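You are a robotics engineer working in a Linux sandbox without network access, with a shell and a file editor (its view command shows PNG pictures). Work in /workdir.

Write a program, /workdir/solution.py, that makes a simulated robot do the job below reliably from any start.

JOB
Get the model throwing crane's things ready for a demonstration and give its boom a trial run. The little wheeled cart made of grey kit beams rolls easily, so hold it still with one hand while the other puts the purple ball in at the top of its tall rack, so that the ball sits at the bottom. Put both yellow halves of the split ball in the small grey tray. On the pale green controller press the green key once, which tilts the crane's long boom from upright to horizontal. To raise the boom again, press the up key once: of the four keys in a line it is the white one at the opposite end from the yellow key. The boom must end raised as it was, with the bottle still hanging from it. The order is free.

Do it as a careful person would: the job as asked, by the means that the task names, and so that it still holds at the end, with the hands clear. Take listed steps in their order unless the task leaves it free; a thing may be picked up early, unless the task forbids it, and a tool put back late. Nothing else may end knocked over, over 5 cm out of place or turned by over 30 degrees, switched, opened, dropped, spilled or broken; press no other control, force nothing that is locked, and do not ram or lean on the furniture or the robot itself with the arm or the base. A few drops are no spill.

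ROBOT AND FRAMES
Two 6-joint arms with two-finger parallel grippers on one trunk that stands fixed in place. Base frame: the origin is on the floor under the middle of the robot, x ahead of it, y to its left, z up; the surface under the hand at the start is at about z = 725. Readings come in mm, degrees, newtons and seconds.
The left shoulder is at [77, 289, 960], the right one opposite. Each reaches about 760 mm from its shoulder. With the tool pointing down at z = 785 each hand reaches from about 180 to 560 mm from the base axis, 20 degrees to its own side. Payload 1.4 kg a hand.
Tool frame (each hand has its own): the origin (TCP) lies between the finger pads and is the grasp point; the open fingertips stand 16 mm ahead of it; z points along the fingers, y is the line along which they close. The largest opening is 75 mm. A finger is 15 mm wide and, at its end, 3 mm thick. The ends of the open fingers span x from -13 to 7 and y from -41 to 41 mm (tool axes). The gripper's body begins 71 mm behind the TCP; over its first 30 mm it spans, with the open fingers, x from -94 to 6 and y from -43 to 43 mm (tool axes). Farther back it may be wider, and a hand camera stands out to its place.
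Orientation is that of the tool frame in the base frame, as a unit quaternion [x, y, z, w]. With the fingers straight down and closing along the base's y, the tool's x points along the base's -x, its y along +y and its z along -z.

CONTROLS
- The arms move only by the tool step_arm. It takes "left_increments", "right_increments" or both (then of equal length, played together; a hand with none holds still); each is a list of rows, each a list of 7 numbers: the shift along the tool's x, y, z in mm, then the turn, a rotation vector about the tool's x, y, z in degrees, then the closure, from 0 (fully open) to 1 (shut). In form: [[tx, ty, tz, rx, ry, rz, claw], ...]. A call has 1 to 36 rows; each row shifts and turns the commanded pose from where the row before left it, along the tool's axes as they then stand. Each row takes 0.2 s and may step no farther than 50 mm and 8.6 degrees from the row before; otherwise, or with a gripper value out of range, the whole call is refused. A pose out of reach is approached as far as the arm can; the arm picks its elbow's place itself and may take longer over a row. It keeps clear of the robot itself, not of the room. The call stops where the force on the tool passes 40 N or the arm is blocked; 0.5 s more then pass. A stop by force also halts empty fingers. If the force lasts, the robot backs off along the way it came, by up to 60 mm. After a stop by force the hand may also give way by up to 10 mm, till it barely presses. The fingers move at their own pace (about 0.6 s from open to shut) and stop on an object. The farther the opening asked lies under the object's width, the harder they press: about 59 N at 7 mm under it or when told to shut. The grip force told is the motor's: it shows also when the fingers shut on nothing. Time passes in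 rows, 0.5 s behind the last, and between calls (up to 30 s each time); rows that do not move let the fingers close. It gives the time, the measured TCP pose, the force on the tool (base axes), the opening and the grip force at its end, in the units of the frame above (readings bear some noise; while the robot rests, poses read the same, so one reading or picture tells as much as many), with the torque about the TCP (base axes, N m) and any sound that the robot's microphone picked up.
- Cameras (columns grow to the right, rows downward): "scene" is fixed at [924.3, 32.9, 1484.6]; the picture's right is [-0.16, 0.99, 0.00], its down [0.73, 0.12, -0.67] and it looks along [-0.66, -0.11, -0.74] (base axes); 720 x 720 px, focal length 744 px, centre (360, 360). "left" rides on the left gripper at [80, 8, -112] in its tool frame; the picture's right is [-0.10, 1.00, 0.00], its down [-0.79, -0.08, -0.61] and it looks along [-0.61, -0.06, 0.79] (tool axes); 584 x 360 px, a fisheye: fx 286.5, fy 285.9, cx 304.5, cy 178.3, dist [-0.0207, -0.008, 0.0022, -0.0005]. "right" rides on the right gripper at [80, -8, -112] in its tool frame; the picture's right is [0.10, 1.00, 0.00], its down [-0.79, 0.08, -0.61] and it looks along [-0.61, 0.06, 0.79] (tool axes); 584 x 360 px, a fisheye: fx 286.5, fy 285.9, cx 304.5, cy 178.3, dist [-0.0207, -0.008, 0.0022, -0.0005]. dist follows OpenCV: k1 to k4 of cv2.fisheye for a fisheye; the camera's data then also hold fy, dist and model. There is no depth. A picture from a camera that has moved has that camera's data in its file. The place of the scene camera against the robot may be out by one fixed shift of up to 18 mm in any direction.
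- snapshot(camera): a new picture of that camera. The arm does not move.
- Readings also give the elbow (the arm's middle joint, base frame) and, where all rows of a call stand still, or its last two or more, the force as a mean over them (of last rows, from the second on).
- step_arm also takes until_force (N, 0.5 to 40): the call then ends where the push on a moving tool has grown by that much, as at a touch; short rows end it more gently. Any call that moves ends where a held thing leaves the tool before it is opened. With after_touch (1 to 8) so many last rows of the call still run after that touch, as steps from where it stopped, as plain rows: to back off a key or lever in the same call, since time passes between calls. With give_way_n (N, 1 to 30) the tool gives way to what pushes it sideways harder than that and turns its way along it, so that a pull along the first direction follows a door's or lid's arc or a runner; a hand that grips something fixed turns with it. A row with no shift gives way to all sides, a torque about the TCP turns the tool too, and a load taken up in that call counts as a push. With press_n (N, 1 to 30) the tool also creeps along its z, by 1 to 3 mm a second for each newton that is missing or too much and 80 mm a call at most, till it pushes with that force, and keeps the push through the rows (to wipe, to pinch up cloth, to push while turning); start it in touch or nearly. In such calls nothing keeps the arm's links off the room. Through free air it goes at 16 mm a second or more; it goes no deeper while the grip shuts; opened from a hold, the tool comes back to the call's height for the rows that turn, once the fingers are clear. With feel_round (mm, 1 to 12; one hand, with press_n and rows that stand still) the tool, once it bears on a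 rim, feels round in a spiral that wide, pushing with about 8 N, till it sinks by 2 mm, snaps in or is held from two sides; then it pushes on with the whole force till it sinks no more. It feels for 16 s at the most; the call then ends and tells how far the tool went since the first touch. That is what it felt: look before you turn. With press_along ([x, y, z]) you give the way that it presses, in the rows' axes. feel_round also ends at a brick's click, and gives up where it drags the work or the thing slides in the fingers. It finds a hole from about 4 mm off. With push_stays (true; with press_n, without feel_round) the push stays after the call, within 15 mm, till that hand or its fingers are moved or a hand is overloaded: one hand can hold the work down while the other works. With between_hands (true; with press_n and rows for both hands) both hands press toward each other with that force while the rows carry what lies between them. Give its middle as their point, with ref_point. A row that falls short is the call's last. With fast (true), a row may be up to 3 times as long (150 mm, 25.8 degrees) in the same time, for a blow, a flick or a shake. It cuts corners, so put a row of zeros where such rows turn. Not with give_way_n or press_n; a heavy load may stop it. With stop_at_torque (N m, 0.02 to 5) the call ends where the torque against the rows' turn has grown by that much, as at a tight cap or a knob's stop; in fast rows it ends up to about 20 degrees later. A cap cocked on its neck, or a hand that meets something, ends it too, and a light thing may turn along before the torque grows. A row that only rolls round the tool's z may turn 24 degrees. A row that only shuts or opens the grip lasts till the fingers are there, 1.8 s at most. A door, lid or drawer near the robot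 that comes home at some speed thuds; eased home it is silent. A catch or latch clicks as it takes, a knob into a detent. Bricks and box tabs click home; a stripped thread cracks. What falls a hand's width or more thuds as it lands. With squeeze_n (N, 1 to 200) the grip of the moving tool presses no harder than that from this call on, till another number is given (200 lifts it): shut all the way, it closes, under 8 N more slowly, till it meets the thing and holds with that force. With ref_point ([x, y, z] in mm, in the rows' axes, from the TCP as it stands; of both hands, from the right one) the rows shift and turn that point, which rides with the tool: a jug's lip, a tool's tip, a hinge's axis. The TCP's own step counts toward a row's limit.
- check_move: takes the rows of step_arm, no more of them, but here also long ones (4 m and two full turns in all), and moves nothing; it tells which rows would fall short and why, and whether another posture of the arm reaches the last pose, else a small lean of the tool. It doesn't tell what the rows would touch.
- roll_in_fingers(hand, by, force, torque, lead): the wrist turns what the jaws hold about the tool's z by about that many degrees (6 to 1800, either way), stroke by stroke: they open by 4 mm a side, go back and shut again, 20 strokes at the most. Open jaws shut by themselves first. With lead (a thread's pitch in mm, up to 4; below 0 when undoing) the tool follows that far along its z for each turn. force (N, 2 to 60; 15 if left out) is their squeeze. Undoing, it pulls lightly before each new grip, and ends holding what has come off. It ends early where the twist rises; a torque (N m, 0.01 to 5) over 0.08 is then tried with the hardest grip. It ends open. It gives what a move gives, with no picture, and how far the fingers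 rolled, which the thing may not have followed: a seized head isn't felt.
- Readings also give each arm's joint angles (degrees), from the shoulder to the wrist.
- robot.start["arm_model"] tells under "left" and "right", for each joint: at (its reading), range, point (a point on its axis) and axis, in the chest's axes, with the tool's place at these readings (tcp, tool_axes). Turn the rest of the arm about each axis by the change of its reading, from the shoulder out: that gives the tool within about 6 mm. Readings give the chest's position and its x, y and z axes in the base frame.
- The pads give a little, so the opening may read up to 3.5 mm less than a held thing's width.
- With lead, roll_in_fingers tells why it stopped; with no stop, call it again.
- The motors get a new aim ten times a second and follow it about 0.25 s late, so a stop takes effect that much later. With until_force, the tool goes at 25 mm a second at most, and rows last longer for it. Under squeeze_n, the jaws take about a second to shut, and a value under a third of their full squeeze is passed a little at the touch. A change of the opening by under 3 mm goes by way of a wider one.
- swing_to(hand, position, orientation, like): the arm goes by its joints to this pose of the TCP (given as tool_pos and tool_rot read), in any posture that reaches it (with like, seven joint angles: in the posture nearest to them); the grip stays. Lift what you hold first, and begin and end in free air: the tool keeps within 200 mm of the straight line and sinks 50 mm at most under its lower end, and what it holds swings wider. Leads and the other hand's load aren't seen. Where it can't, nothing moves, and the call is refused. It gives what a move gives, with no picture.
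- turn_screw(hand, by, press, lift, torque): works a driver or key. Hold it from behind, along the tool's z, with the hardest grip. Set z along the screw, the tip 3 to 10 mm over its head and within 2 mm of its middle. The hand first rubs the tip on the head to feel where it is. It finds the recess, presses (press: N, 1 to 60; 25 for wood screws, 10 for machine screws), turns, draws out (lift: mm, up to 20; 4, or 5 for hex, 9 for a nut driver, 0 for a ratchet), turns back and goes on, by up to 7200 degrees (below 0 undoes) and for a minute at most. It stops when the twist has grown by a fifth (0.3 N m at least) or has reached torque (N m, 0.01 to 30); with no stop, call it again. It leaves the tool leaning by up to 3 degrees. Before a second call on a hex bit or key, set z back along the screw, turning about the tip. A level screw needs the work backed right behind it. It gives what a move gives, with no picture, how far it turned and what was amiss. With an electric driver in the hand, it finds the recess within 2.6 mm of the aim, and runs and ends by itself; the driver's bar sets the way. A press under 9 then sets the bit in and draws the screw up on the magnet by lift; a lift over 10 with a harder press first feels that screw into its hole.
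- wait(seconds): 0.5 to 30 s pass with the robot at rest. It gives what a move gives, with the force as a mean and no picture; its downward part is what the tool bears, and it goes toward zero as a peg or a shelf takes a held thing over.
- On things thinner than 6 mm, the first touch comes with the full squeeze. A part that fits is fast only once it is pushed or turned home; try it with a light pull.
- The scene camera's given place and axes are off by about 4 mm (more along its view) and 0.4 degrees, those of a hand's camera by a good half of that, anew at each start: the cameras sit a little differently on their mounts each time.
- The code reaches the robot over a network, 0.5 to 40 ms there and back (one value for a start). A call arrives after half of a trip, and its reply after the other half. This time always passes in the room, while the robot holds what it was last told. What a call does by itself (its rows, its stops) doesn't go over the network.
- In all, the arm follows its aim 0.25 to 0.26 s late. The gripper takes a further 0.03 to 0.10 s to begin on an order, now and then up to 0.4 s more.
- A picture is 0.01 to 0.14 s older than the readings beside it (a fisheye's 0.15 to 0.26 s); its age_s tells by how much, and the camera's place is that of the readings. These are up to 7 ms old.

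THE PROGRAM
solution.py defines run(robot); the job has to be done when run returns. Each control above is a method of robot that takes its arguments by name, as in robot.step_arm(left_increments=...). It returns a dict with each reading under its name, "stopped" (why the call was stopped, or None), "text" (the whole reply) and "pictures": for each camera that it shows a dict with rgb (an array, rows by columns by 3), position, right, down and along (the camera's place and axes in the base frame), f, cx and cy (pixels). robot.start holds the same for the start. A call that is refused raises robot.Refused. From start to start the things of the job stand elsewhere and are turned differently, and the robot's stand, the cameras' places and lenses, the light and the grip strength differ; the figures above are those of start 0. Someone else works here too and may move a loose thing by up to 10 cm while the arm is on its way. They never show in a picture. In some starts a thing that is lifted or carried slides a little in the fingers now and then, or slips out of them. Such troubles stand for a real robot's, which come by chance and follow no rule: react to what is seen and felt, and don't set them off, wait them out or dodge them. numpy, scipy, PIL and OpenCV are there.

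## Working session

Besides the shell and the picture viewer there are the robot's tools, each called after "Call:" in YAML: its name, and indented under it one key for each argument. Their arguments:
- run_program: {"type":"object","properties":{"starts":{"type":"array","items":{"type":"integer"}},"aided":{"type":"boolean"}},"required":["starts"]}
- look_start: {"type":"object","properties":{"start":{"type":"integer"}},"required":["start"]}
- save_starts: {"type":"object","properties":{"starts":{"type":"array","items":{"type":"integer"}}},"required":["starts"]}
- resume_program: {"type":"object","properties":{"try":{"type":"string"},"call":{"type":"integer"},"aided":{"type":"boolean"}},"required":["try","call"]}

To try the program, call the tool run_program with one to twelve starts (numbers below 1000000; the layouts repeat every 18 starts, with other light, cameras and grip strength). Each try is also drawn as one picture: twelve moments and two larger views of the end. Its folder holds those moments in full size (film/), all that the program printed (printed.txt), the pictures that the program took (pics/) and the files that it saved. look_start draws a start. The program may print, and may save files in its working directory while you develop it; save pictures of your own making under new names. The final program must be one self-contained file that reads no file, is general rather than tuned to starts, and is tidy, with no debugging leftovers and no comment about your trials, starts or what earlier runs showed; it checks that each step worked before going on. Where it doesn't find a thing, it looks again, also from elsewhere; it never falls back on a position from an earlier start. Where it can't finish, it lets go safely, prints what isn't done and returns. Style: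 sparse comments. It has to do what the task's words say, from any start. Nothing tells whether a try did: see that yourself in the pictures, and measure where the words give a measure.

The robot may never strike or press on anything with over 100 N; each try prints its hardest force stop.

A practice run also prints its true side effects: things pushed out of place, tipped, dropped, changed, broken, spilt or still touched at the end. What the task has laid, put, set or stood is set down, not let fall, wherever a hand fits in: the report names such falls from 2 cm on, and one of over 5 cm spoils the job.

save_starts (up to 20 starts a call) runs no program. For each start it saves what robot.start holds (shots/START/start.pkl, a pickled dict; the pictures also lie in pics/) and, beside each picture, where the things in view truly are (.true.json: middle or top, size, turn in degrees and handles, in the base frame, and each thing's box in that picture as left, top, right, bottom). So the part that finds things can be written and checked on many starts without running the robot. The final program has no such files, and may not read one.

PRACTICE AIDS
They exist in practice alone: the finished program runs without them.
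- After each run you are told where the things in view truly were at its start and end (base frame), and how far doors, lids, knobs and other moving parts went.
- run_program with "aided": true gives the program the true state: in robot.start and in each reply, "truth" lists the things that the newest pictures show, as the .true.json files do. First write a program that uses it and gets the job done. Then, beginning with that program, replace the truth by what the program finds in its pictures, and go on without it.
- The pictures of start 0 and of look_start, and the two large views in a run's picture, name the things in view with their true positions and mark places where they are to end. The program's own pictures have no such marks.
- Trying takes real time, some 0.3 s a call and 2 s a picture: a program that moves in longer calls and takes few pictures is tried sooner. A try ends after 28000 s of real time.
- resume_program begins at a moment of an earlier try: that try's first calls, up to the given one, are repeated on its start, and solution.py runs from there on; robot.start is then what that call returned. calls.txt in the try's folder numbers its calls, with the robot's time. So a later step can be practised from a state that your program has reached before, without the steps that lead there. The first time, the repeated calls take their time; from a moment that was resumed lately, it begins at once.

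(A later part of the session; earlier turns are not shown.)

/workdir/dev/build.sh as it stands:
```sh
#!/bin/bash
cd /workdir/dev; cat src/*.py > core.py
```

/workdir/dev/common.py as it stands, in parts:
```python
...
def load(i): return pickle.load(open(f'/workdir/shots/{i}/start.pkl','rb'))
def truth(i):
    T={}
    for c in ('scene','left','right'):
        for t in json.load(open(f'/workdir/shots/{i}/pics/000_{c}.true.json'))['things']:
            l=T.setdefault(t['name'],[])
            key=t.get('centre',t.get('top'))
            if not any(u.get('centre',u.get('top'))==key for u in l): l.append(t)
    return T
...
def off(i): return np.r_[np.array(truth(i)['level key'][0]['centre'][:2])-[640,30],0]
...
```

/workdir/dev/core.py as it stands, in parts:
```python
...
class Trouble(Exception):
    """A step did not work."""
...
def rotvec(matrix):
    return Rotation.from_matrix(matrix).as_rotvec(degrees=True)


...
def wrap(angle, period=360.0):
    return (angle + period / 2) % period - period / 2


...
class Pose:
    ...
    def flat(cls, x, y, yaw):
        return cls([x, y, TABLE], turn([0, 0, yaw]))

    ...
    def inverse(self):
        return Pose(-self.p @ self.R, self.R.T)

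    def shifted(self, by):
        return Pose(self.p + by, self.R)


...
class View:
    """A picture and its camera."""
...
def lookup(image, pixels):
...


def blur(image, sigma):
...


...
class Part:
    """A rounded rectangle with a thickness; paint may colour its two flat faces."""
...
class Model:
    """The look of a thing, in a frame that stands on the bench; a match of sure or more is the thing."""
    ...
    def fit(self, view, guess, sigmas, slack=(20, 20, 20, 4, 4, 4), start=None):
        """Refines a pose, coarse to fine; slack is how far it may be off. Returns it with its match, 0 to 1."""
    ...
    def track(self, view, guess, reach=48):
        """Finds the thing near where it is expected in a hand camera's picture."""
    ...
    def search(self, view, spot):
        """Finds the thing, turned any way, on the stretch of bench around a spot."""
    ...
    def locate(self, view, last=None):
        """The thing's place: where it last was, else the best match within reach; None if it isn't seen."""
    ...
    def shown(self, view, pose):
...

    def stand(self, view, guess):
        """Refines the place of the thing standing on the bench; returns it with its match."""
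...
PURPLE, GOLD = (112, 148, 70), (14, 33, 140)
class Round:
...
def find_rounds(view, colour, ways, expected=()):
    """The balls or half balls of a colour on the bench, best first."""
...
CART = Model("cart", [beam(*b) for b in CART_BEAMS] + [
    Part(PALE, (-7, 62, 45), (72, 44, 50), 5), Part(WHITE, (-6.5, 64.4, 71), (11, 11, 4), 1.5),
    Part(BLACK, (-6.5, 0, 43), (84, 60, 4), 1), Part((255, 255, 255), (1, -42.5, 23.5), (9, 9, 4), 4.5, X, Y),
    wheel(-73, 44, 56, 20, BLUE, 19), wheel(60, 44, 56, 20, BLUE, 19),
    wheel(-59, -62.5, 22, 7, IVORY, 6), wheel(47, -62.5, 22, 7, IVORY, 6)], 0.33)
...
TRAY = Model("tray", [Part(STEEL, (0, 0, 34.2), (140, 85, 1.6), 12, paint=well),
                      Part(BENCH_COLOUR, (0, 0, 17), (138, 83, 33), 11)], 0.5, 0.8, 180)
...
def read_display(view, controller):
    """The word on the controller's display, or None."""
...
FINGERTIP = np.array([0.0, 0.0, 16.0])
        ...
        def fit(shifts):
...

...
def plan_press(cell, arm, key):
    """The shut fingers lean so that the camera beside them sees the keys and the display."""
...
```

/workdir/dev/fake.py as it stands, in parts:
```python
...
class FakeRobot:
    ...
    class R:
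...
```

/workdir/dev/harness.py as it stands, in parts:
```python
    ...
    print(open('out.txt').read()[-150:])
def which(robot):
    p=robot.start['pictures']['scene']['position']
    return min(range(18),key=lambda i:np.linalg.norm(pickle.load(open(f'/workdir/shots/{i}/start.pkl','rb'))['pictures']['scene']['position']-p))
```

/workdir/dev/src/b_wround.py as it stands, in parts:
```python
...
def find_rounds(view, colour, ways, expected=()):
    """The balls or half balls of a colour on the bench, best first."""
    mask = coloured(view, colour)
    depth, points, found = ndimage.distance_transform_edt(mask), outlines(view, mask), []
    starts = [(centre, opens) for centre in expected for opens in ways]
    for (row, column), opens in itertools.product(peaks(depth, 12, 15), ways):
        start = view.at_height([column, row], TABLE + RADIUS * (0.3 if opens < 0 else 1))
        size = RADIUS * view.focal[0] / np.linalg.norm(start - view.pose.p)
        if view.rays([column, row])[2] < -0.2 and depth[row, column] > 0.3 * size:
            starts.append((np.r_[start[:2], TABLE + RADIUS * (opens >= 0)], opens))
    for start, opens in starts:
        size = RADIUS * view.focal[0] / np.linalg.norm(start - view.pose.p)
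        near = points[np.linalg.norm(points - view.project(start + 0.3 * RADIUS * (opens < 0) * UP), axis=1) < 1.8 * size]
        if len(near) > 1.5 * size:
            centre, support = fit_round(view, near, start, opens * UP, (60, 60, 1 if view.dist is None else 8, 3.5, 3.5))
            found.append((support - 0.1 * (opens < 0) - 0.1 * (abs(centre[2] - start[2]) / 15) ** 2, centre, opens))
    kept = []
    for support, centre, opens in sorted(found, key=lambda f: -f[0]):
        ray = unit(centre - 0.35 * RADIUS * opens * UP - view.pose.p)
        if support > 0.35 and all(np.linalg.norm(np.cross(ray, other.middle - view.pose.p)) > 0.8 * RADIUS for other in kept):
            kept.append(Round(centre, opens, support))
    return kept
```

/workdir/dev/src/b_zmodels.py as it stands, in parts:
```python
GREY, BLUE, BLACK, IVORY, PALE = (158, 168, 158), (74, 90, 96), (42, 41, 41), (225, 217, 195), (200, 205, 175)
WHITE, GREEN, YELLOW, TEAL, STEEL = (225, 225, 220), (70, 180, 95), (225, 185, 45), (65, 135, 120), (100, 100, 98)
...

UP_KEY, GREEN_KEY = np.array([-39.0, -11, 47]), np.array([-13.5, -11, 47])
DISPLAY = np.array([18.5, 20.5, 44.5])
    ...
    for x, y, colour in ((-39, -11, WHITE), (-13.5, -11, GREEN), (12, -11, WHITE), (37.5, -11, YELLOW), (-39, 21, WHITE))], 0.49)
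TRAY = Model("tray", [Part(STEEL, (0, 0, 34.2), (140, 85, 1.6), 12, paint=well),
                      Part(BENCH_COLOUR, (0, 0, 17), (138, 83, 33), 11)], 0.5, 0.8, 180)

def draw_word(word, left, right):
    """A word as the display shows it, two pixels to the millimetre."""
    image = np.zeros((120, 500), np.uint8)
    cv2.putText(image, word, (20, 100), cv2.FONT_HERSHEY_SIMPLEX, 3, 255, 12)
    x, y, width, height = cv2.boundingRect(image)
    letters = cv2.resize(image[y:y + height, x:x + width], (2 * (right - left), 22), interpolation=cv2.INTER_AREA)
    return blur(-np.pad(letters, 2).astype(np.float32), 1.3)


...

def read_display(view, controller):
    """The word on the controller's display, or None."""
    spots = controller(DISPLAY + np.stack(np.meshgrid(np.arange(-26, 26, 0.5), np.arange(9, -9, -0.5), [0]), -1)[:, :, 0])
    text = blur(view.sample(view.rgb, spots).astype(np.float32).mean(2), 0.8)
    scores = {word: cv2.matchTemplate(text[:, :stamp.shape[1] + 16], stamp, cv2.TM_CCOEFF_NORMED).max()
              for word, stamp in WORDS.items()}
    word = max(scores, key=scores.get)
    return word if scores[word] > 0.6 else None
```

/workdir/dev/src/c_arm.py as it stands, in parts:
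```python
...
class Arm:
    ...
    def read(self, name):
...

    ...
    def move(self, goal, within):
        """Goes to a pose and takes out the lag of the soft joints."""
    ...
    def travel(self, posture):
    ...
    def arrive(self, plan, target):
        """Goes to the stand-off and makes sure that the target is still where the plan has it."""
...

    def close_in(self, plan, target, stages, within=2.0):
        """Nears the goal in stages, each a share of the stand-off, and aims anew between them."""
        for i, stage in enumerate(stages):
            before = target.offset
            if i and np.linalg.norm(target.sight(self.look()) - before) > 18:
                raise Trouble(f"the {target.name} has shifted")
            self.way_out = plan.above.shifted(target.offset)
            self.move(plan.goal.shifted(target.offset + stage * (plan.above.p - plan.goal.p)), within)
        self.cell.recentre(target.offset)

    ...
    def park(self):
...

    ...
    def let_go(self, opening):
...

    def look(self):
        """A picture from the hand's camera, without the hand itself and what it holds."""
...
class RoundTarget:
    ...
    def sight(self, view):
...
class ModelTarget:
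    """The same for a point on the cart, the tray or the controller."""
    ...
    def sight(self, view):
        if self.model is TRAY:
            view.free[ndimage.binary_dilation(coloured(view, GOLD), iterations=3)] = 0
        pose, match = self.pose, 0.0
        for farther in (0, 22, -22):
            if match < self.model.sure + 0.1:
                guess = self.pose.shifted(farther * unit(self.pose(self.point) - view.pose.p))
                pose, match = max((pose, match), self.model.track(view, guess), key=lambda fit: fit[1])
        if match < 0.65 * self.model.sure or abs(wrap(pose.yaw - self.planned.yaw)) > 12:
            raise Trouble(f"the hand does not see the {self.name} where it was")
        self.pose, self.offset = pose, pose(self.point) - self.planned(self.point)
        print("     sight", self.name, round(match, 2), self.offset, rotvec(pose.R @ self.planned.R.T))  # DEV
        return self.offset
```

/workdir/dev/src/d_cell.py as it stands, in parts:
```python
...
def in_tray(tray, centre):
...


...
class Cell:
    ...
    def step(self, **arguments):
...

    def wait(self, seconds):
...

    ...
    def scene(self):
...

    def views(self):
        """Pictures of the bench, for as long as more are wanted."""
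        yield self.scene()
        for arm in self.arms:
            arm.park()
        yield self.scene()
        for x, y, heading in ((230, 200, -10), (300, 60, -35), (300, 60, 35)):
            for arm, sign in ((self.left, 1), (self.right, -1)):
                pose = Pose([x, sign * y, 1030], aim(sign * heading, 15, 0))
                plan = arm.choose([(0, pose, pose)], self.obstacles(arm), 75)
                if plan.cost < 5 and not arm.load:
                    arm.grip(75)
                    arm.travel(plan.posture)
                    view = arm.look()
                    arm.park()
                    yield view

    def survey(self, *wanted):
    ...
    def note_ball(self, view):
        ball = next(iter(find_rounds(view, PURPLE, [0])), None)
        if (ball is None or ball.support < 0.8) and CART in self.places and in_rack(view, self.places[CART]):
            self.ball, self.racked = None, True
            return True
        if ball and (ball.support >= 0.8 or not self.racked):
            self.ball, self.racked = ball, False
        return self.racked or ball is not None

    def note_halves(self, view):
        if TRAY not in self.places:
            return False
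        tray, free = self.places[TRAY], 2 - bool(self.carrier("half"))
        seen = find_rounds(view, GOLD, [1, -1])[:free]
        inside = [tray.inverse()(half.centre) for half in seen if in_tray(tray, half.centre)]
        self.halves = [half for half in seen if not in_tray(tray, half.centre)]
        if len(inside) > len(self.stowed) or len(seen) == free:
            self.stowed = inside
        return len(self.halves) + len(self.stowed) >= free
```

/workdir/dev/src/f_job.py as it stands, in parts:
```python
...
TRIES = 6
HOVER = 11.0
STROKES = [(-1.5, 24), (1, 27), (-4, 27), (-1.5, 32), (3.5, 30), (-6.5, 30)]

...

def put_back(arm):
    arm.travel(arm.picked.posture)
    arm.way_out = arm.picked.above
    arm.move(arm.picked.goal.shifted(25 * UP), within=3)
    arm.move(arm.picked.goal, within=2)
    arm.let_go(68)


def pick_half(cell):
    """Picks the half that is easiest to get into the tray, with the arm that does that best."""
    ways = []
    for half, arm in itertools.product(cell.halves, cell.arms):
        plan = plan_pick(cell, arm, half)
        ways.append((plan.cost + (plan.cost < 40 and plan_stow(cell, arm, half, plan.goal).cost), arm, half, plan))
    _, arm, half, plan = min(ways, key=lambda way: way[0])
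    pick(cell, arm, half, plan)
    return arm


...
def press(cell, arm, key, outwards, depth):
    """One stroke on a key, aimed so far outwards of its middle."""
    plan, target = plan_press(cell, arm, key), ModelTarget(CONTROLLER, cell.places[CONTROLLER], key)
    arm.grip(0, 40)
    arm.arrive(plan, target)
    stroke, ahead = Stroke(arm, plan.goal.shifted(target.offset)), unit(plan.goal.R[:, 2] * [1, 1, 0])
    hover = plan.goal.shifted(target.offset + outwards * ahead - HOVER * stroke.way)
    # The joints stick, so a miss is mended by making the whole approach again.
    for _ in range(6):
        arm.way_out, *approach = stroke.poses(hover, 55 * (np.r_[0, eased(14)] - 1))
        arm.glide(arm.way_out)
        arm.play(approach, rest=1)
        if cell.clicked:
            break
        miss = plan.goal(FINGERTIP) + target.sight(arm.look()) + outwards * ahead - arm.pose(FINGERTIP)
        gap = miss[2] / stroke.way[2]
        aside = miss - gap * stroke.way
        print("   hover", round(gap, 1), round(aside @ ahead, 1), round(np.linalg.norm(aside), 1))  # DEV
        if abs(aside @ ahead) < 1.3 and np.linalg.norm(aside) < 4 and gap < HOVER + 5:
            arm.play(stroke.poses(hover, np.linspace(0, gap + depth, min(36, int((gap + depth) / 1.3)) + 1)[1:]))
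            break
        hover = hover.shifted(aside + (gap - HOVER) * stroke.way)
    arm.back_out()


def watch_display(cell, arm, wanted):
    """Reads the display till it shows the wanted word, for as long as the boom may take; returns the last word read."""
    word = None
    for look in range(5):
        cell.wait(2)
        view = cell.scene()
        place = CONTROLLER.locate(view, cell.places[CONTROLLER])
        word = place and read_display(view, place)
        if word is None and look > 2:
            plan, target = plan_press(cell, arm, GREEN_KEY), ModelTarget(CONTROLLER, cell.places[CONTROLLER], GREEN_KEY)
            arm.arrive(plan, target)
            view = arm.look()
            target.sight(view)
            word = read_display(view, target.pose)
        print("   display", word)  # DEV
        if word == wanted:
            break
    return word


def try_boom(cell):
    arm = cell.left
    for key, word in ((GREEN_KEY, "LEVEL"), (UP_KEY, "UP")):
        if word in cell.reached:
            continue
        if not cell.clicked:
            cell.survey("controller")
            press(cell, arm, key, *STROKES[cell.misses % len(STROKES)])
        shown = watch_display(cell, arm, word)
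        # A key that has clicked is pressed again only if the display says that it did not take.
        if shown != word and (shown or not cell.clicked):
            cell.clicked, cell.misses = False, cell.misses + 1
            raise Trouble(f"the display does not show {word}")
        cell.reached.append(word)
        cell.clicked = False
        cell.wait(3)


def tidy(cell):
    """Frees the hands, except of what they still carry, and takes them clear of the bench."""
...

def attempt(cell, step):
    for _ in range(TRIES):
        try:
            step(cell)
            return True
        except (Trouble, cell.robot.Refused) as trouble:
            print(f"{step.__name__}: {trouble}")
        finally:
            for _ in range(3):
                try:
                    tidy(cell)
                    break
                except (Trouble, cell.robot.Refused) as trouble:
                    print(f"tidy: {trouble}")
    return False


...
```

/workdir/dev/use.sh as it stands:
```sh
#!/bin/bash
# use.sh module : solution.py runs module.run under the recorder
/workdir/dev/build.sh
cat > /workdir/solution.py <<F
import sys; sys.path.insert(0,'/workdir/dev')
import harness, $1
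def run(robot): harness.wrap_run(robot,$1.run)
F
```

```bash
cd /workdir/dev; python - <<'E'
p='src/b_zmodels.py'; s=open(p).read()
a=s.index('UP_KEY, GREEN_KEY'); b=s.index('TRAY = Model')
s=s[:a]+'''UP_KEY, GREEN_KEY = np.array([-39.6, -11, 47.3]), np.array([-13.5, -11, 47.3])
DISPLAY = np.array([18.5, 21.2, 44.0])
SQUARE, ARROW = np.array([(-1, -1), (1, -1), (1, 1), (-1, 1)]), np.array([(-4, -3), (4, -3), (0, 4)])
STAR = [(r * np.sin(a), r * np.cos(a)) for r, a in zip([4.4, 1.8] * 5, np.radians(range(0, 360, 36)))]
KEYS = [(UP_KEY[:2], WHITE, ARROW), (GREEN_KEY[:2], GREEN, SQUARE * [4.2, 1.1]), ((12.6, -11), WHITE, -ARROW),
        ((38.7, -11), YELLOW, STAR), ((-40, 20.2), WHITE, SQUARE * [4, 0.5])]


def lettering(word, width, height):
    """A word's ink, 0 to 1, filling so many pixels."""
    image = np.zeros((120, 500), np.uint8)
    cv2.putText(image, word, (20, 100), cv2.FONT_HERSHEY_SIMPLEX, 3, 255, 12)
    x, y, w, h = cv2.boundingRect(image)
    return cv2.resize(image[y:y + h, x:x + w], (width, height), interpolation=cv2.INTER_AREA) / np.float32(255)


def draw_panel():
    """The controller's top, four pixels to the millimetre."""
    image = np.full((400, 480, 3), PALE, np.float32)
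    shapes = [(TEAL, DISPLAY[:2], SQUARE * [29.1, 13.5]), ((160, 170, 148), DISPLAY[:2], SQUARE * [25.9, 10.3])]
    for centre, colour, sign in KEYS:
        shapes += [(colour, centre, SQUARE * 6.5), (BLACK, centre, sign)]
    for colour, centre, outline in shapes:
        cv2.fillPoly(image, [np.int32(np.add(outline, centre) * [4, -4] + [240, 200])], colour)
    for word, left, right in (("UP", 56, 108), ("LEVEL", 130, 242), ("ARM", 256, 328), ("THROW", 340, 444)):
        image[294:319, left:right] *= 1 - 0.5 * lettering(word, right - left, 25)[..., None]
    return image


def panel(part, at, direction):
    return lookup(PANEL, part.pose(at)[:, :2] * [4, -4] + [240, 200])


PANEL, SOCKET = draw_panel(), (66, 66, 66)
CONTROLLER = Model("controller", [
    Part(PALE, (0.2, 0.2, 23.5), (108, 77.8, 38.6), 1.3), Part(PALE, (0.2, 0.2, 42), (105.8, 75.6, 4), 3, paint=panel),
    Part((144, 148, 126), (34.7, -38.7, 32.3), (23, 0.4, 10), 0.1), Part(SOCKET, (-43, -38.7, 14.7), (11.8, 0.4, 13), 0.1),
    *(Part(SOCKET, (-53.7, y, 12.9), (3, 10, 12.8), 0.1) for y in (-19.3, 0.5, 20.3)),
    *(Part((95, 116, 124), (x, y, 5.9), (38.2, 9, 7.8), 4.5) for x in (-29.5, 29.5) for y in (-40.1, 40.3)),
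    *(Part(colour, (*centre, 45.3), (12.1, 12.1, 4), 1.2, paint=panel) for centre, colour, _ in KEYS)], 0.49)
'''+s[b:]
a=s.index('def draw_word'); b=s.index('def read_display')
s=s[:a].rstrip()+'''
WORDS = {word: blur(-np.pad(lettering(word, width, 22), 2), 1.3) for word, width in (("UP", 40), ("LEVEL", 84))}


'''+s[b:]
open(p,'w').write(s)
E
./build.sh; cat > m7.py <<'E'
from fake import *
H=pickle.load(open('ctlD.pkl','rb')); last=None
for i,k,v,pose,m,T in H:
    p,m2=CONTROLLER.fit(v,pose,(4,2.5,2,1.3,1.3)); v.layers={}; c=Pose.flat(640+off(i)[0],30+off(i)[1],-118.5)
    print(i,k,round(m,2),round(m2,2),p.inverse()(T(FINGERTIP)),(p(UP_KEY)-c.p)@c.R,rotvec(p.R@c.R.T),'old',(pose(UP_KEY)-p(UP_KEY))@c.R)
E
timeout 500 python m7.py | cut -c1-110
```

```text
1 27 0.64 0.87 [-20.3 -20.9 112.7] [-14.9   1.6  63.7] [-3.7 -3.5  0.5] old [-0.6 -1.   0.8]
1 28 0.69 0.87 [ -9.3 -25.  124.9] [-15.2   2.1  65.6] [-3.5 -3.6  0.7] old [-0.1 -0.3 -0.2]
1 29 0.58 0.85 [-8.6 -1.8 75.3] [-16.1  -0.8  62. ] [-3.7 -3.3  0.6] old [-0.6 -1.3  0.8]
1 30 0.5 0.8 [-9.  -9.5 59.7] [-16.5  -1.6  61.8] [-3.6 -3.3  0.8] old [-0.3 -1.   0.2]
1 33 0.65 0.83 [-33.9 -13.9 114.6] [-15.5  -0.9  63.1] [-3.9 -3.6  0.8] old [-0.5 -1.5  0.6]
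1 34 0.46 0.75 [-34.5  -2.6  72.7] [-14.2  -2.9  61.5] [-4.  -3.5  0.8] old [-0.6 -2.6  0.8]
1 35 0.46 0.68 [-35.9 -16.3  60.7] [-15.1  -2.6  61.4] [-3.7 -3.5  1.1] old [-0.4 -6.4  2.5]
1 43 0.68 0.83 [-27.8 -25.7 122.6] [-13.6   0.1  66.5] [-4.1 -3.6  0.5] old [-0.7 -1.8  1. ]
2 26 0.66 0.86 [-17.3 -25.8 132.3] [-25.7   1.6  45.9] [ 0.7 -0.2 -1.4] old [ 0.1 -0.4 -0.1]
2 27 0.52 0.82 [-15.8  -9.   73.7] [-25.2   3.6  45.1] [ 0.3  0.1 -1.5] old [-0.7 -1.6  1. ]
2 28 0.45 0.78 [-16.1 -13.1  61.5] [-25.    4.1  44.5] [ 0.6  0.1 -1.3] old [-0.9 -2.3  1.5]
2 62 0.69 0.87 [-10.9 -25.1 136.8] [-26.    1.5  46.6] [ 0.5 -0.3 -1.5] old [ 0.2 -0.1 -0.4]
2 63 0.58 0.83 [-8.4 -3.5 77. ] [-27.5   3.1  46.1] [ 0.3  0.1 -1.3] old [-0.5 -1.2  0.6]
2 64 0.49 0.8 [-16.7  -6.6  64.8] [-26.8   3.7  45. ] [ 0.4  0.2 -1.3] old [-0.7 -1.6  0.9]
2 67 0.68 0.82 [-21.3 -26.1 121.2] [-29.2   1.7  46. ] [ 0.8  0.3 -1.2] old [-0.1 -1.7  1. ]
2 68 0.67 0.82 [-36.1 -34.1 124. ] [-29.6   1.5  44.9] [ 0.8  0.2 -1. ] old [-0.6 -1.9  1.2]
2 69 0.5 0.75 [-37.9  -7.3  81.4] [-26.7   3.5  44.4] [ 0.9  0.2 -1. ] old [-0.6 -3.6  2. ]
2 70 0.42 0.67 [-41.3 -13.3  63.8] [-26.    4.8  43.5] [ 0.9  0.3 -0.8] old [-0.7 -5.9  2.8]
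2 77 0.69 0.83 [-29.7 -27.  137. ] [-26.1   1.6  44.4] [ 0.9  0.4 -1.5] old [-0.1 -1.1  0.6]
2 78 0.58 0.75 [-29.  -16.2  83.3] [-27.7   3.6  44.1] [ 0.8  0.6 -1.3] old [-0.7 -3.6  1.6]
2 79 0.43 0.67 [-39.  -21.7  62.4] [-26.6   5.6  43. ] [ 1.1  0.4 -1. ] old [-0.  -4.6  1.6]
2 98 0.68 0.83 [-30.7 -33.1 129.9] [-29.5   1.6  45.1] [ 0.8  0.2 -1.1] old [-0.3 -1.7  1. ]
2 112 0.66 0.81 [-35.5 -30.4 116.4] [-29.7   5.1  44.5] [ 1.   0.3 -0.7] old [-0.6 -2.4  1.4]
5 27 0.75 0.89 [-15.1 -20.8 126.7] [-19.1  -2.   52.4] [-4.7 -1.4  3.7] old [-0.8 -0.8  0.9]
5 28 0.62 0.87 [-12.8   0.1  67.5] [-20.3  -4.3  50.3] [-5.  -0.9  3.6] old [-0.5 -0.5 -0.1]
5 29 0.56 0.86 [-13.3  -1.4  57.1] [-20.9  -4.4  50. ] [-4.8 -0.8  3.6] old [-0.2 -0.7  0.1]
5 34 0.76 0.89 [ -4.4 -15.8 115.8] [-22.7  -3.7  52.8] [-4.5 -1.2  4.1] old [-0.8 -0.7  0.6]
5 37 0.74 0.89 [-30.2 -19.5 128. ] [-21.9  -1.1  52.8] [-5.1 -1.5  3.9] old [-0.9 -1.   0.6]
5 38 0.5 0.84 [-37.3   0.4  69. ] [-22.2  -2.8  51.4] [-5.3 -1.3  3.7] old [-0.6 -1.2  0.8]
5 39 0.43 0.8 [-39.8  -3.2  54.3] [-22.8  -3.   51.3] [-5.2 -1.3  3.7] old [-0.1 -1.   0. ]
9 28 0.71 0.87 [-17.6 -20.3 121.9] [-21.4   3.   59. ] [ 0.1 -3.3 -0.8] old [-0.4 -0.6  0.5]
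9 29 0.6 0.87 [-16.9  -0.6  72.3] [-19.5   1.6  57.6] [ 0.3 -2.9 -0.7] old [-0.5 -0.9  0.7]
9 30 0.51 0.83 [-17.2  -8.6  57.8] [-18.6   1.   57.5] [ 0.3 -2.9 -0.8] old [-0.4 -1.2  0.6]
9 33 0.67 0.87 [-31.  -16.1 112. ] [-24.1   1.7  58.7] [ 0.  -3.4 -0.5] old [-0.4 -0.7  0.5]
9 34 0.69 0.88 [-39.6 -23.3 126.9] [-25.2   1.7  59. ] [ 0.2 -3.3 -0.4] old [-0.4 -0.7  0.4]
9 35 0.5 0.83 [-42.4  -5.   67.9] [-21.2   0.3  56.8] [ 0.1 -2.9 -0.4] old [-0.8 -1.8  1.4]
9 36 0.46 0.8 [-42.6  -9.7  61. ] [-20.3   0.4  56.8] [ 0.1 -2.7 -0.5] old [-0.9 -2.3  1.5]
9 37 0.46 0.79 [-34.2  37.8  44.6] [-16.7   0.5  56. ] [ 0.2 -2.5 -0.5] old [-0.7 -0.7  0.6]
9 39 0.68 0.87 [-38.8 -20.7 120.1] [-21.4   2.1  58.1] [ 0.3 -3.  -0.8] old [-0.4 -0.7  0.4]
12 30 0.76 0.88 [ -7.1 -21.  138.7] [-34.1  -5.2  40.9] [ 1.4  1.9 -0.1] old [-0.1 -0.4  0.2]
12 31 0.64 0.85 [-12.7  -9.1  72.7] [-32.7  -0.9  38.2] [ 1.2  2.2 -0.1] old [-0.6 -0.7  0.4]
12 32 0.58 0.83 [-13.3  -9.1  62.7] [-32.1   0.5  39.2] [ 1.1  2.  -0.2] old [-0.6 -0.6  0.1]
12 48 0.75 0.88 [ -4.5 -16.7 127.1] [-34.3  -4.3  41.5] [ 1.1  1.7 -0.1] old [-0.2 -0.3 -0.1]
12 51 0.74 0.88 [-27.9 -20.8 130. ] [-34.1  -3.9  40.6] [ 1.   1.8 -0.1] old [-0.2 -0.3 -0.3]
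12 52 0.55 0.84 [-38.8  -3.6  76. ] [-32.5  -0.   39.2] [ 1.   2.  -0.2] old [-0.6 -1.1  0.8]
12 53 0.46 0.8 [-40.2  -9.6  61.6] [-32.3   0.9  38.6] [ 0.8  2.2 -0.2] old [ 0.3  0.  -1.5]
12 55 0.47 0.79 [-34.2  36.4  44.3] [-29.3   3.4  41.2] [ 1.   2.4 -0.4] old [-0.5 -0.7  0.5]
12 56 0.42 0.78 [-33.1  -6.8  48.4] [-30.8  -2.7  38.7] [0.8 2.2 2.2] old [ 1.   1.3 -3. ]
12 63 0.77 0.88 [-13.7 -28.  133.8] [-33.5  -9.2  40.8] [1.1 1.6 2. ] old [-0.4 -0.3  0. ]
12 67 0.73 0.89 [-27.7 -19.4 139.8] [-33.1  -9.3  41.3] [1.2 1.7 2. ] old [-0.3 -0.6  0.7]
12 68 0.57 0.85 [-36.8  -8.6  76.4] [-31.5  -4.9  39.6] [1.1 2.  1.9] old [-0.6 -1.2  1. ]
12 69 0.48 0.8 [-38.1 -13.4  61.7] [-31.3  -3.9  39.4] [1.1 2.1 1.9] old [-0.5 -2.1  1.7]
12 70 0.47 0.8 [-34.4  33.8  44.4] [-27.8  -1.6  41.4] [1.  2.4 1.8] old [-0.7 -0.8  0.9]
12 71 0.42 0.79 [-32.  -12.6  48.2] [-29.8  -7.7  38.9] [1.2 2.1 3.9] old [ 1.3  1.7 -3.6]
12 73 0.5 0.8 [-28.6  47.7  42.2] [-26.3  -4.2  40.8] [1.  2.6 2.8] old [-0.6 -0.6  0.6]
12 100 0.74 0.89 [-13.6 -27.2 129.9] [-30.  -19.7  41.1] [1.2 1.8 6.6] old [-0.7 -0.7  1.1]
12 103 0.69 0.88 [-35.8 -18.1 139.1] [-28.1 -20.2  41.7] [1.2 1.8 6.7] old [-0.4 -0.8  1.2]
16 26 0.76 0.88 [-11.3 -19.9 120. ] [-17.7   0.9  58.8] [-2.9 -2.8  0.7] old [-0.7 -0.6  0.3]
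16 27 0.65 0.87 [-11.1  -0.3  68.2] [-20.1  -1.3  56.4] [-2.9 -2.6  0.9] old [-0.6 -0.5  0.2]
16 28 0.57 0.85 [-12.6  -6.8  57.5] [-20.4  -1.6  56.5] [-2.8 -2.4  0.8] old [-0.1 -0.7  0. ]
16 31 0.74 0.88 [-28.4 -18.4 123.1] [-21.    0.8  58.3] [-3.1 -3.   1.1] old [-0.6 -0.7  0.4]
16 32 0.52 0.85 [-38.4  -0.2  69.1] [-20.1  -0.9  56.7] [-3.2 -2.5  0.9] old [-0.6 -1.1  0.8]
16 33 0.46 0.79 [-39.5  -6.9  56.6] [-20.4  -1.6  56.7] [-3.1 -2.5  0.9] old [-0.3 -1.3  0.2]
```

```bash
cd /workdir/dev
cat > t30.py <<'E'
from fake import *
import multiprocessing as mp, sys, time; cv2.setNumThreads(0)
def job(i):
    T=truth(i); v=View(load(i)['pictures']['scene']); o=np.r_[np.array(truth(i%18)['level key'][0]['centre'][:2])-[640,30],0]; T=truth(i%18); c=T['ball cart'][0]; t=T['scrap tray'][0]
    true={CART:Pose.flat(*c['centre'][:2],c['yaw'])@Pose([6.5,-8.4,0]),CONTROLLER:Pose.flat(640+o[0],30+o[1],-118.5)@Pose([13.5,11,0]),TRAY:Pose.flat(*t['centre'][:2],t['yaw'])}
    s=f'{i:2d}'; t0=time.time(); E=[]
    for m,p in true.items():
        q=m.locate(v)
        if q is None: s+=f' {m.name[:4]} NONE({m.search(v,p.p[:2])[1]:.2f})'; continue
        e=(q.p-p.p)[:2]; a=wrap(q.yaw-p.yaw,m.period); E.append(e); s+=f' {m.name[:4]} {m.stand(v,q)[1]:.2f} {e.round().astype(int)} {a:.0f}'+('BAD' if np.linalg.norm(e)>40 or abs(a)>6 else '')
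    e=np.median(E,0) if E else 0
    for col,ways,name in ((GOLD,[1,-1],'half of a split ball'),(PURPLE,[0],'plastic ball')):
        R=find_rounds(v,col,ways); s+=' |'+('' if len(R)==len(T[name]) else ' COUNT')
        for r in R: s+=f" {min(np.linalg.norm(r.centre[:2]-e-h['centre'][:2]) for h in T[name]):.0f}/{r.support:.2f}"+('DOWN' if r.opens<0 else '')
    return s+f' {time.time()-t0:.0f}s'
if __name__=='__main__':
    with mp.Pool(2) as p:
        for s in p.imap(job,eval(sys.argv[1])): print(s,flush=True)
E
export OMP_NUM_THREADS=1 OPENBLAS_NUM_THREADS=1; timeout 575 python t30.py "range(18,58)"
```

```text
18 cart 0.51 [ 1 -9] -1 cont 0.83 [ -1 -11] -1 tray 0.72 [ 0 -9] 0 | 1/1.04 1/1.01 | 1/1.05 38s
19 cart 0.51 [ -3 -12] 1 cont 0.84 [ -3 -10] -0 tray 0.73 [-4 -9] -0 | 1/1.01 1/0.97 | 2/1.02 28s
20 cart 0.52 [-7 18] -1 cont 0.66 [-7 18] -1 tray 0.69 [-8 20] 0 | 2/0.93 2/0.78 | 2/1.10 30s
21 cart 0.56 [0 5] 0 cont 0.82 [1 5] -1 tray 0.72 [0 8] 0 | 4/1.11 2/1.00 | 3/1.05 24s
22 cart 0.55 [6 5] -1 cont 0.73 [4 3] -1 tray 0.67 [5 5] 0 | 2/0.96 4/0.83 | 1/1.12 20s
23 cart 0.49 [-9  5] -1 cont 0.69 [-2  3] -2 tray 0.70 [-5  8] -1 | 2/0.95 5/0.90 | 5/1.09 44s
24 cart 0.46 [2 0] 0 cont 0.66 [ 3 -1] -1 tray 0.62 [1 2] -1 | 2/0.92 2/0.86 | 1/1.06 28s
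25 cart 0.42 [ 8 16] -1 cont 0.70 [ 7 17] -1 tray 0.65 [ 7 17] 0 | 1/0.96 2/0.86 | 0/1.08 43s
26 cart 0.53 [ -1 -12] 1 cont 0.83 [  0 -10] -0 tray 0.74 [-2 -9] 0 | 3/1.07 1/0.96 | 2/1.01 20s
27 cart 0.54 [-14  10] -1 cont 0.69 [-10   8] -1 tray 0.69 [-13  11] 0 | 4/0.98 3/0.88 | 4/1.08 26s
28 cart 0.53 [-14 -13] -0 cont 0.63 [-15 -13] -0 tray 0.78 [-15 -12] 0 | 1/1.07 0/1.00 | 2/1.04 27s
29 cart 0.54 [13 -9] 1 cont 0.82 [15 -7] -0 tray 0.76 [12 -4] 0 | 1/0.95 4/0.78 | 5/1.06 27s
30 cart 0.57 [-11  -9] 1 cont 0.82 [-10  -9] -1 tray 0.79 [-10  -7] -0 | 1/0.98 1/0.91 | 1/1.00 29s
31 cart 0.64 [ -2 -14] -0 cont 0.72 [ -2 -13] -1 tray NONE(0.44) | COUNT 1/0.66 | 3/0.37 53s
32 cart 0.52 [6 4] -0 cont 0.77 [5 3] -1 tray 0.71 [4 5] 0 | 0/0.94 1/0.90 | 2/1.10 43s
33 cart 0.54 [-5 -8] 1 cont 0.82 [-6 -7] -0 tray 0.77 [-7 -5] 1 | 2/1.06 0/0.98 | 2/1.02 39s
34 cart 0.53 [ -4 -17] 0 cont 0.78 [ -1 -14] -0 tray 0.66 [ -4 -13] 0 | 4/0.98 3/0.96 | 5/1.09 28s
35 cart 0.52 [-21 -16] 0 cont 0.76 [-18 -14] -1 tray 0.63 [-23 -13] 0 | 3/0.92 3/0.91 | 3/1.03 26s
36 cart 0.47 [ -5 -12] -0 cont 0.75 [-1 -9] -0 tray 0.73 [-5 -8] 0 | 4/1.01 4/0.93 | 5/1.06 44s
37 cart 0.52 [-12   2] -1 cont 0.76 [-13   2] -1 tray 0.73 [-13   3] -1 | 2/0.95 3/0.88 | 2/1.09 28s
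38 cart 0.52 [-8 -6] -0 cont 0.68 [-9 -3] -0 tray 0.71 [-11  -3] 1 | 3/0.88 0/0.78 | 3/1.11 29s
39 cart 0.50 [5 2] -0 cont 0.72 [7 1] -1 tray 0.70 [4 4] -0 | 3/0.97 4/0.78 | 2/1.09 23s
40 cart 0.49 [-10  -1] -1 cont 0.79 [-8 -2] -1 tray 0.70 [-9  1] 0 | 1/0.99 2/0.91 | 3/1.11 19s
41 cart 0.47 [-4  5] 0 cont 0.73 [-1  5] -1 tray 0.74 [-3  9] -0 | 2/0.95 4/0.88 | 1/1.06 44s
42 cart 0.49 [11 -2] -1 cont 0.71 [12 -4] -1 tray 0.68 [11 -1] -0 | 2/0.91 3/0.73 | 2/1.07 27s
43 cart 0.43 [-6 -9] -1 cont 0.72 [-3 -8] -1 tray 0.64 [-5 -6] -0 | 2/0.93 3/0.89 | 2/1.09 43s
44 cart 0.50 [10  2] -0 cont 0.80 [11  3] -1 tray 0.72 [9 5] 0 | 2/0.82 1/0.77 | 2/1.08 21s
45 cart 0.54 [-1 10] -0 cont 0.72 [-2  7] -1 tray 0.73 [-2  9] 0 | 2/0.92 2/0.89 | 1/1.05 27s
46 cart 0.51 [-1 -3] 0 cont 0.86 [-3 -2] -0 tray 0.77 [-4 -1] 0 | 1/1.10 1/0.99 | 3/1.00 28s
47 cart 0.55 [ -2 -16] 1 cont 0.77 [ -2 -14] -0 tray 0.76 [ -4 -12] 0 | COUNT 4/0.95 1/0.92 1371/0.45 | 6/0.97 27s
48 cart 0.46 [7 1] 0 cont 0.68 [9 3] -0 tray 0.69 [6 4] 1 | 2/0.96 2/0.78 | 3/1.08 31s
49 cart 0.50 [ 9 -2] 1 cont 0.82 [9 1] -0 tray 0.75 [7 3] 1 | 1/0.94 3/0.83 | 3/1.02 27s
50 cart 0.56 [10 -6] 0 cont 0.80 [ 9 -7] -1 tray 0.75 [ 7 -5] 0 | 1/1.06 1/0.96 | 2/1.02 41s
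51 cart 0.49 [-27  -2] -0 cont 0.78 [-22  -1] -1 tray 0.73 [-26   2] 0 | 3/0.97 5/0.93 | 2/1.08 43s
52 cart 0.59 [-23  17] 0 cont 0.75 [-23  18] -1 tray 0.68 [-25  21] 0 | 3/0.94 1/0.94 | 2/1.08 27s
53 cart 0.47 [6 7] 0 cont 0.84 [5 7] -0 tray 0.77 [5 9] -0 | 2/1.01 1/0.99 | 0/1.05 23s
```

```bash
cd /workdir/dev; cat > ed.py <<'E'
def sub(p,a,b):
    p='/workdir/dev/src/'+p; s=open(p).read(); assert s.count(a)==1,(p,a,s.count(a)); open(p,'w').write(s.replace(a,b))
def between(p,a,b,new):
    p='/workdir/dev/src/'+p; s=open(p).read(); i=s.index(a); j=s.index(b,i) if b else len(s); open(p,'w').write(s[:i]+new+s[j:])
E
python - <<'E'
from ed import *
sub('c_arm.py','''            before = target.offset
            if i and np.linalg.norm(target.sight(self.look()) - before) > 18:
                raise Trouble(f"the {target.name} has shifted")
''','''            if i:
                self.aim_anew(target)
''')
sub('c_arm.py','''    def close_in(''','''    def aim_anew(self, target):
        before = target.offset
        if np.linalg.norm(target.sight(self.look()) - before) > 16:
            raise Trouble(f"the {target.name} has shifted")

    def close_in(''')
sub('c_arm.py','''        pose, match = self.pose, 0.0
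        for farther in (0, 22, -22):
            if match < self.model.sure + 0.1:
''','''        pose, match = self.model.fit(view, self.pose, (4, 2.5, 2, 1.3, 1.3))
        for farther in (0, 22, -22):
            if match < self.model.sure + 0.1:
''')
sub('f_job.py','''        miss = plan.goal(FINGERTIP) + target.sight(arm.look()) + outwards''','''        arm.aim_anew(target)
        miss = plan.goal(FINGERTIP) + target.offset + outwards''')
sub('f_job.py','STROKES = [(-1.5, 24), (1, 27), (-4, 27), (-1.5, 32), (3.5, 30), (-6.5, 30)]','STROKES = [(1.5, 24), (4, 28), (-1, 28), (1.5, 34)]')
between('f_job.py','def watch_display','def try_boom','''def watch_display(cell, arm, wanted):
    """Reads the display till it shows the wanted word, for as long as the boom may take; returns the last word read."""
    word = None
    for _ in range(3):
        cell.wait(4)
        view = cell.scene()
        word = read_display(view, CONTROLLER.stand(view, cell.places[CONTROLLER])[0])
        if word is None:
            target = ModelTarget(CONTROLLER, cell.places[CONTROLLER], GREEN_KEY)
            arm.arrive(plan_press(cell, arm, GREEN_KEY), target)
            word = read_display(arm.look(), target.pose)
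        print("   display", word)  # DEV
        if word == wanted:
            break
    return word


''')
sub('b_wround.py','''        if support > 0.35 and all(''','''        apart = all(''')
sub('b_wround.py','''> 0.8 * RADIUS for other in kept):
''','''> 0.8 * RADIUS for other in kept)
        if support > 0.35 and apart and np.abs(centre[:2] - [520, 0]).max() < 520:
''')
sub('d_cell.py','''                    view = arm.look()
                    arm.park()
                    yield view
''','''                    view = self.aligned(arm.look())
                    arm.park()
                    yield view

    def aligned(self, view):
        """Brings a hand camera's picture into line with the scene camera's, by a thing that both have shown."""
        for model in (CONTROLLER, CART):
            if model in self.places:
                place = self.places[model]
                pose, match = model.track(view, place)
                print("     align", model.name, round(match, 2), pose.p - place.p, rotvec(pose.R @ place.R.T))  # DEV
                if match > model.sure + 0.1 and np.linalg.norm(rotvec(pose.R @ place.R.T)) < 9:
                    view.pose = place @ pose.inverse() @ view.pose
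                    break
        return view
''')
sub('d_cell.py','''        if ball and (ball.support >= 0.8 or not self.racked):
            self.ball, self.racked = ball, False
        return self.racked or ball is not None
''','''        if ball and ball.support > (0.8 if self.racked else 0.6):
            self.ball, self.racked = ball, False
            return True
        return self.racked
''')
sub('d_cell.py','''        seen = find_rounds(view, GOLD, [1, -1])[:free]
''','''        seen = [half for half in find_rounds(view, GOLD, [1, -1]) if half.support > 0.55 or in_tray(tray, half.centre)][:free]
''')
between('f_job.py','def attempt','def run','''def succeeds(cell, step):
    try:
        step(cell)
        return True
    except (Trouble, cell.robot.Refused) as trouble:
        print(f"{step.__name__}: {trouble}")
        return False


def attempt(cell, step):
    for _ in range(TRIES):
        done = succeeds(cell, step)
        any(succeeds(cell, tidy) for _ in range(3))
        if done:
            return True
    any(succeeds(cell, put_back) for _ in range(3))
    return False


''')
between('f_job.py','def put_back','def pick_half','')
sub('f_job.py','def succeeds','''def put_back(cell):
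    """Sets what a hand still carries down where it was picked up."""
    for arm in cell.arms:
        if arm.load:
            arm.travel(arm.picked.posture)
            arm.way_out = arm.picked.above
            arm.move(arm.picked.goal.shifted(25 * UP), within=3)
            arm.move(arm.picked.goal, within=2)
            arm.let_go(68)
    tidy(cell)


def succeeds''')
E
sed -i 's/^def which(robot):/def which(robot):\n    import os,re; return int(re.search(r"start(\\d+)",os.getcwd()).group(1))/' harness.py
./use.sh x8; python -c "import x8"
```

```text
(no output)
```

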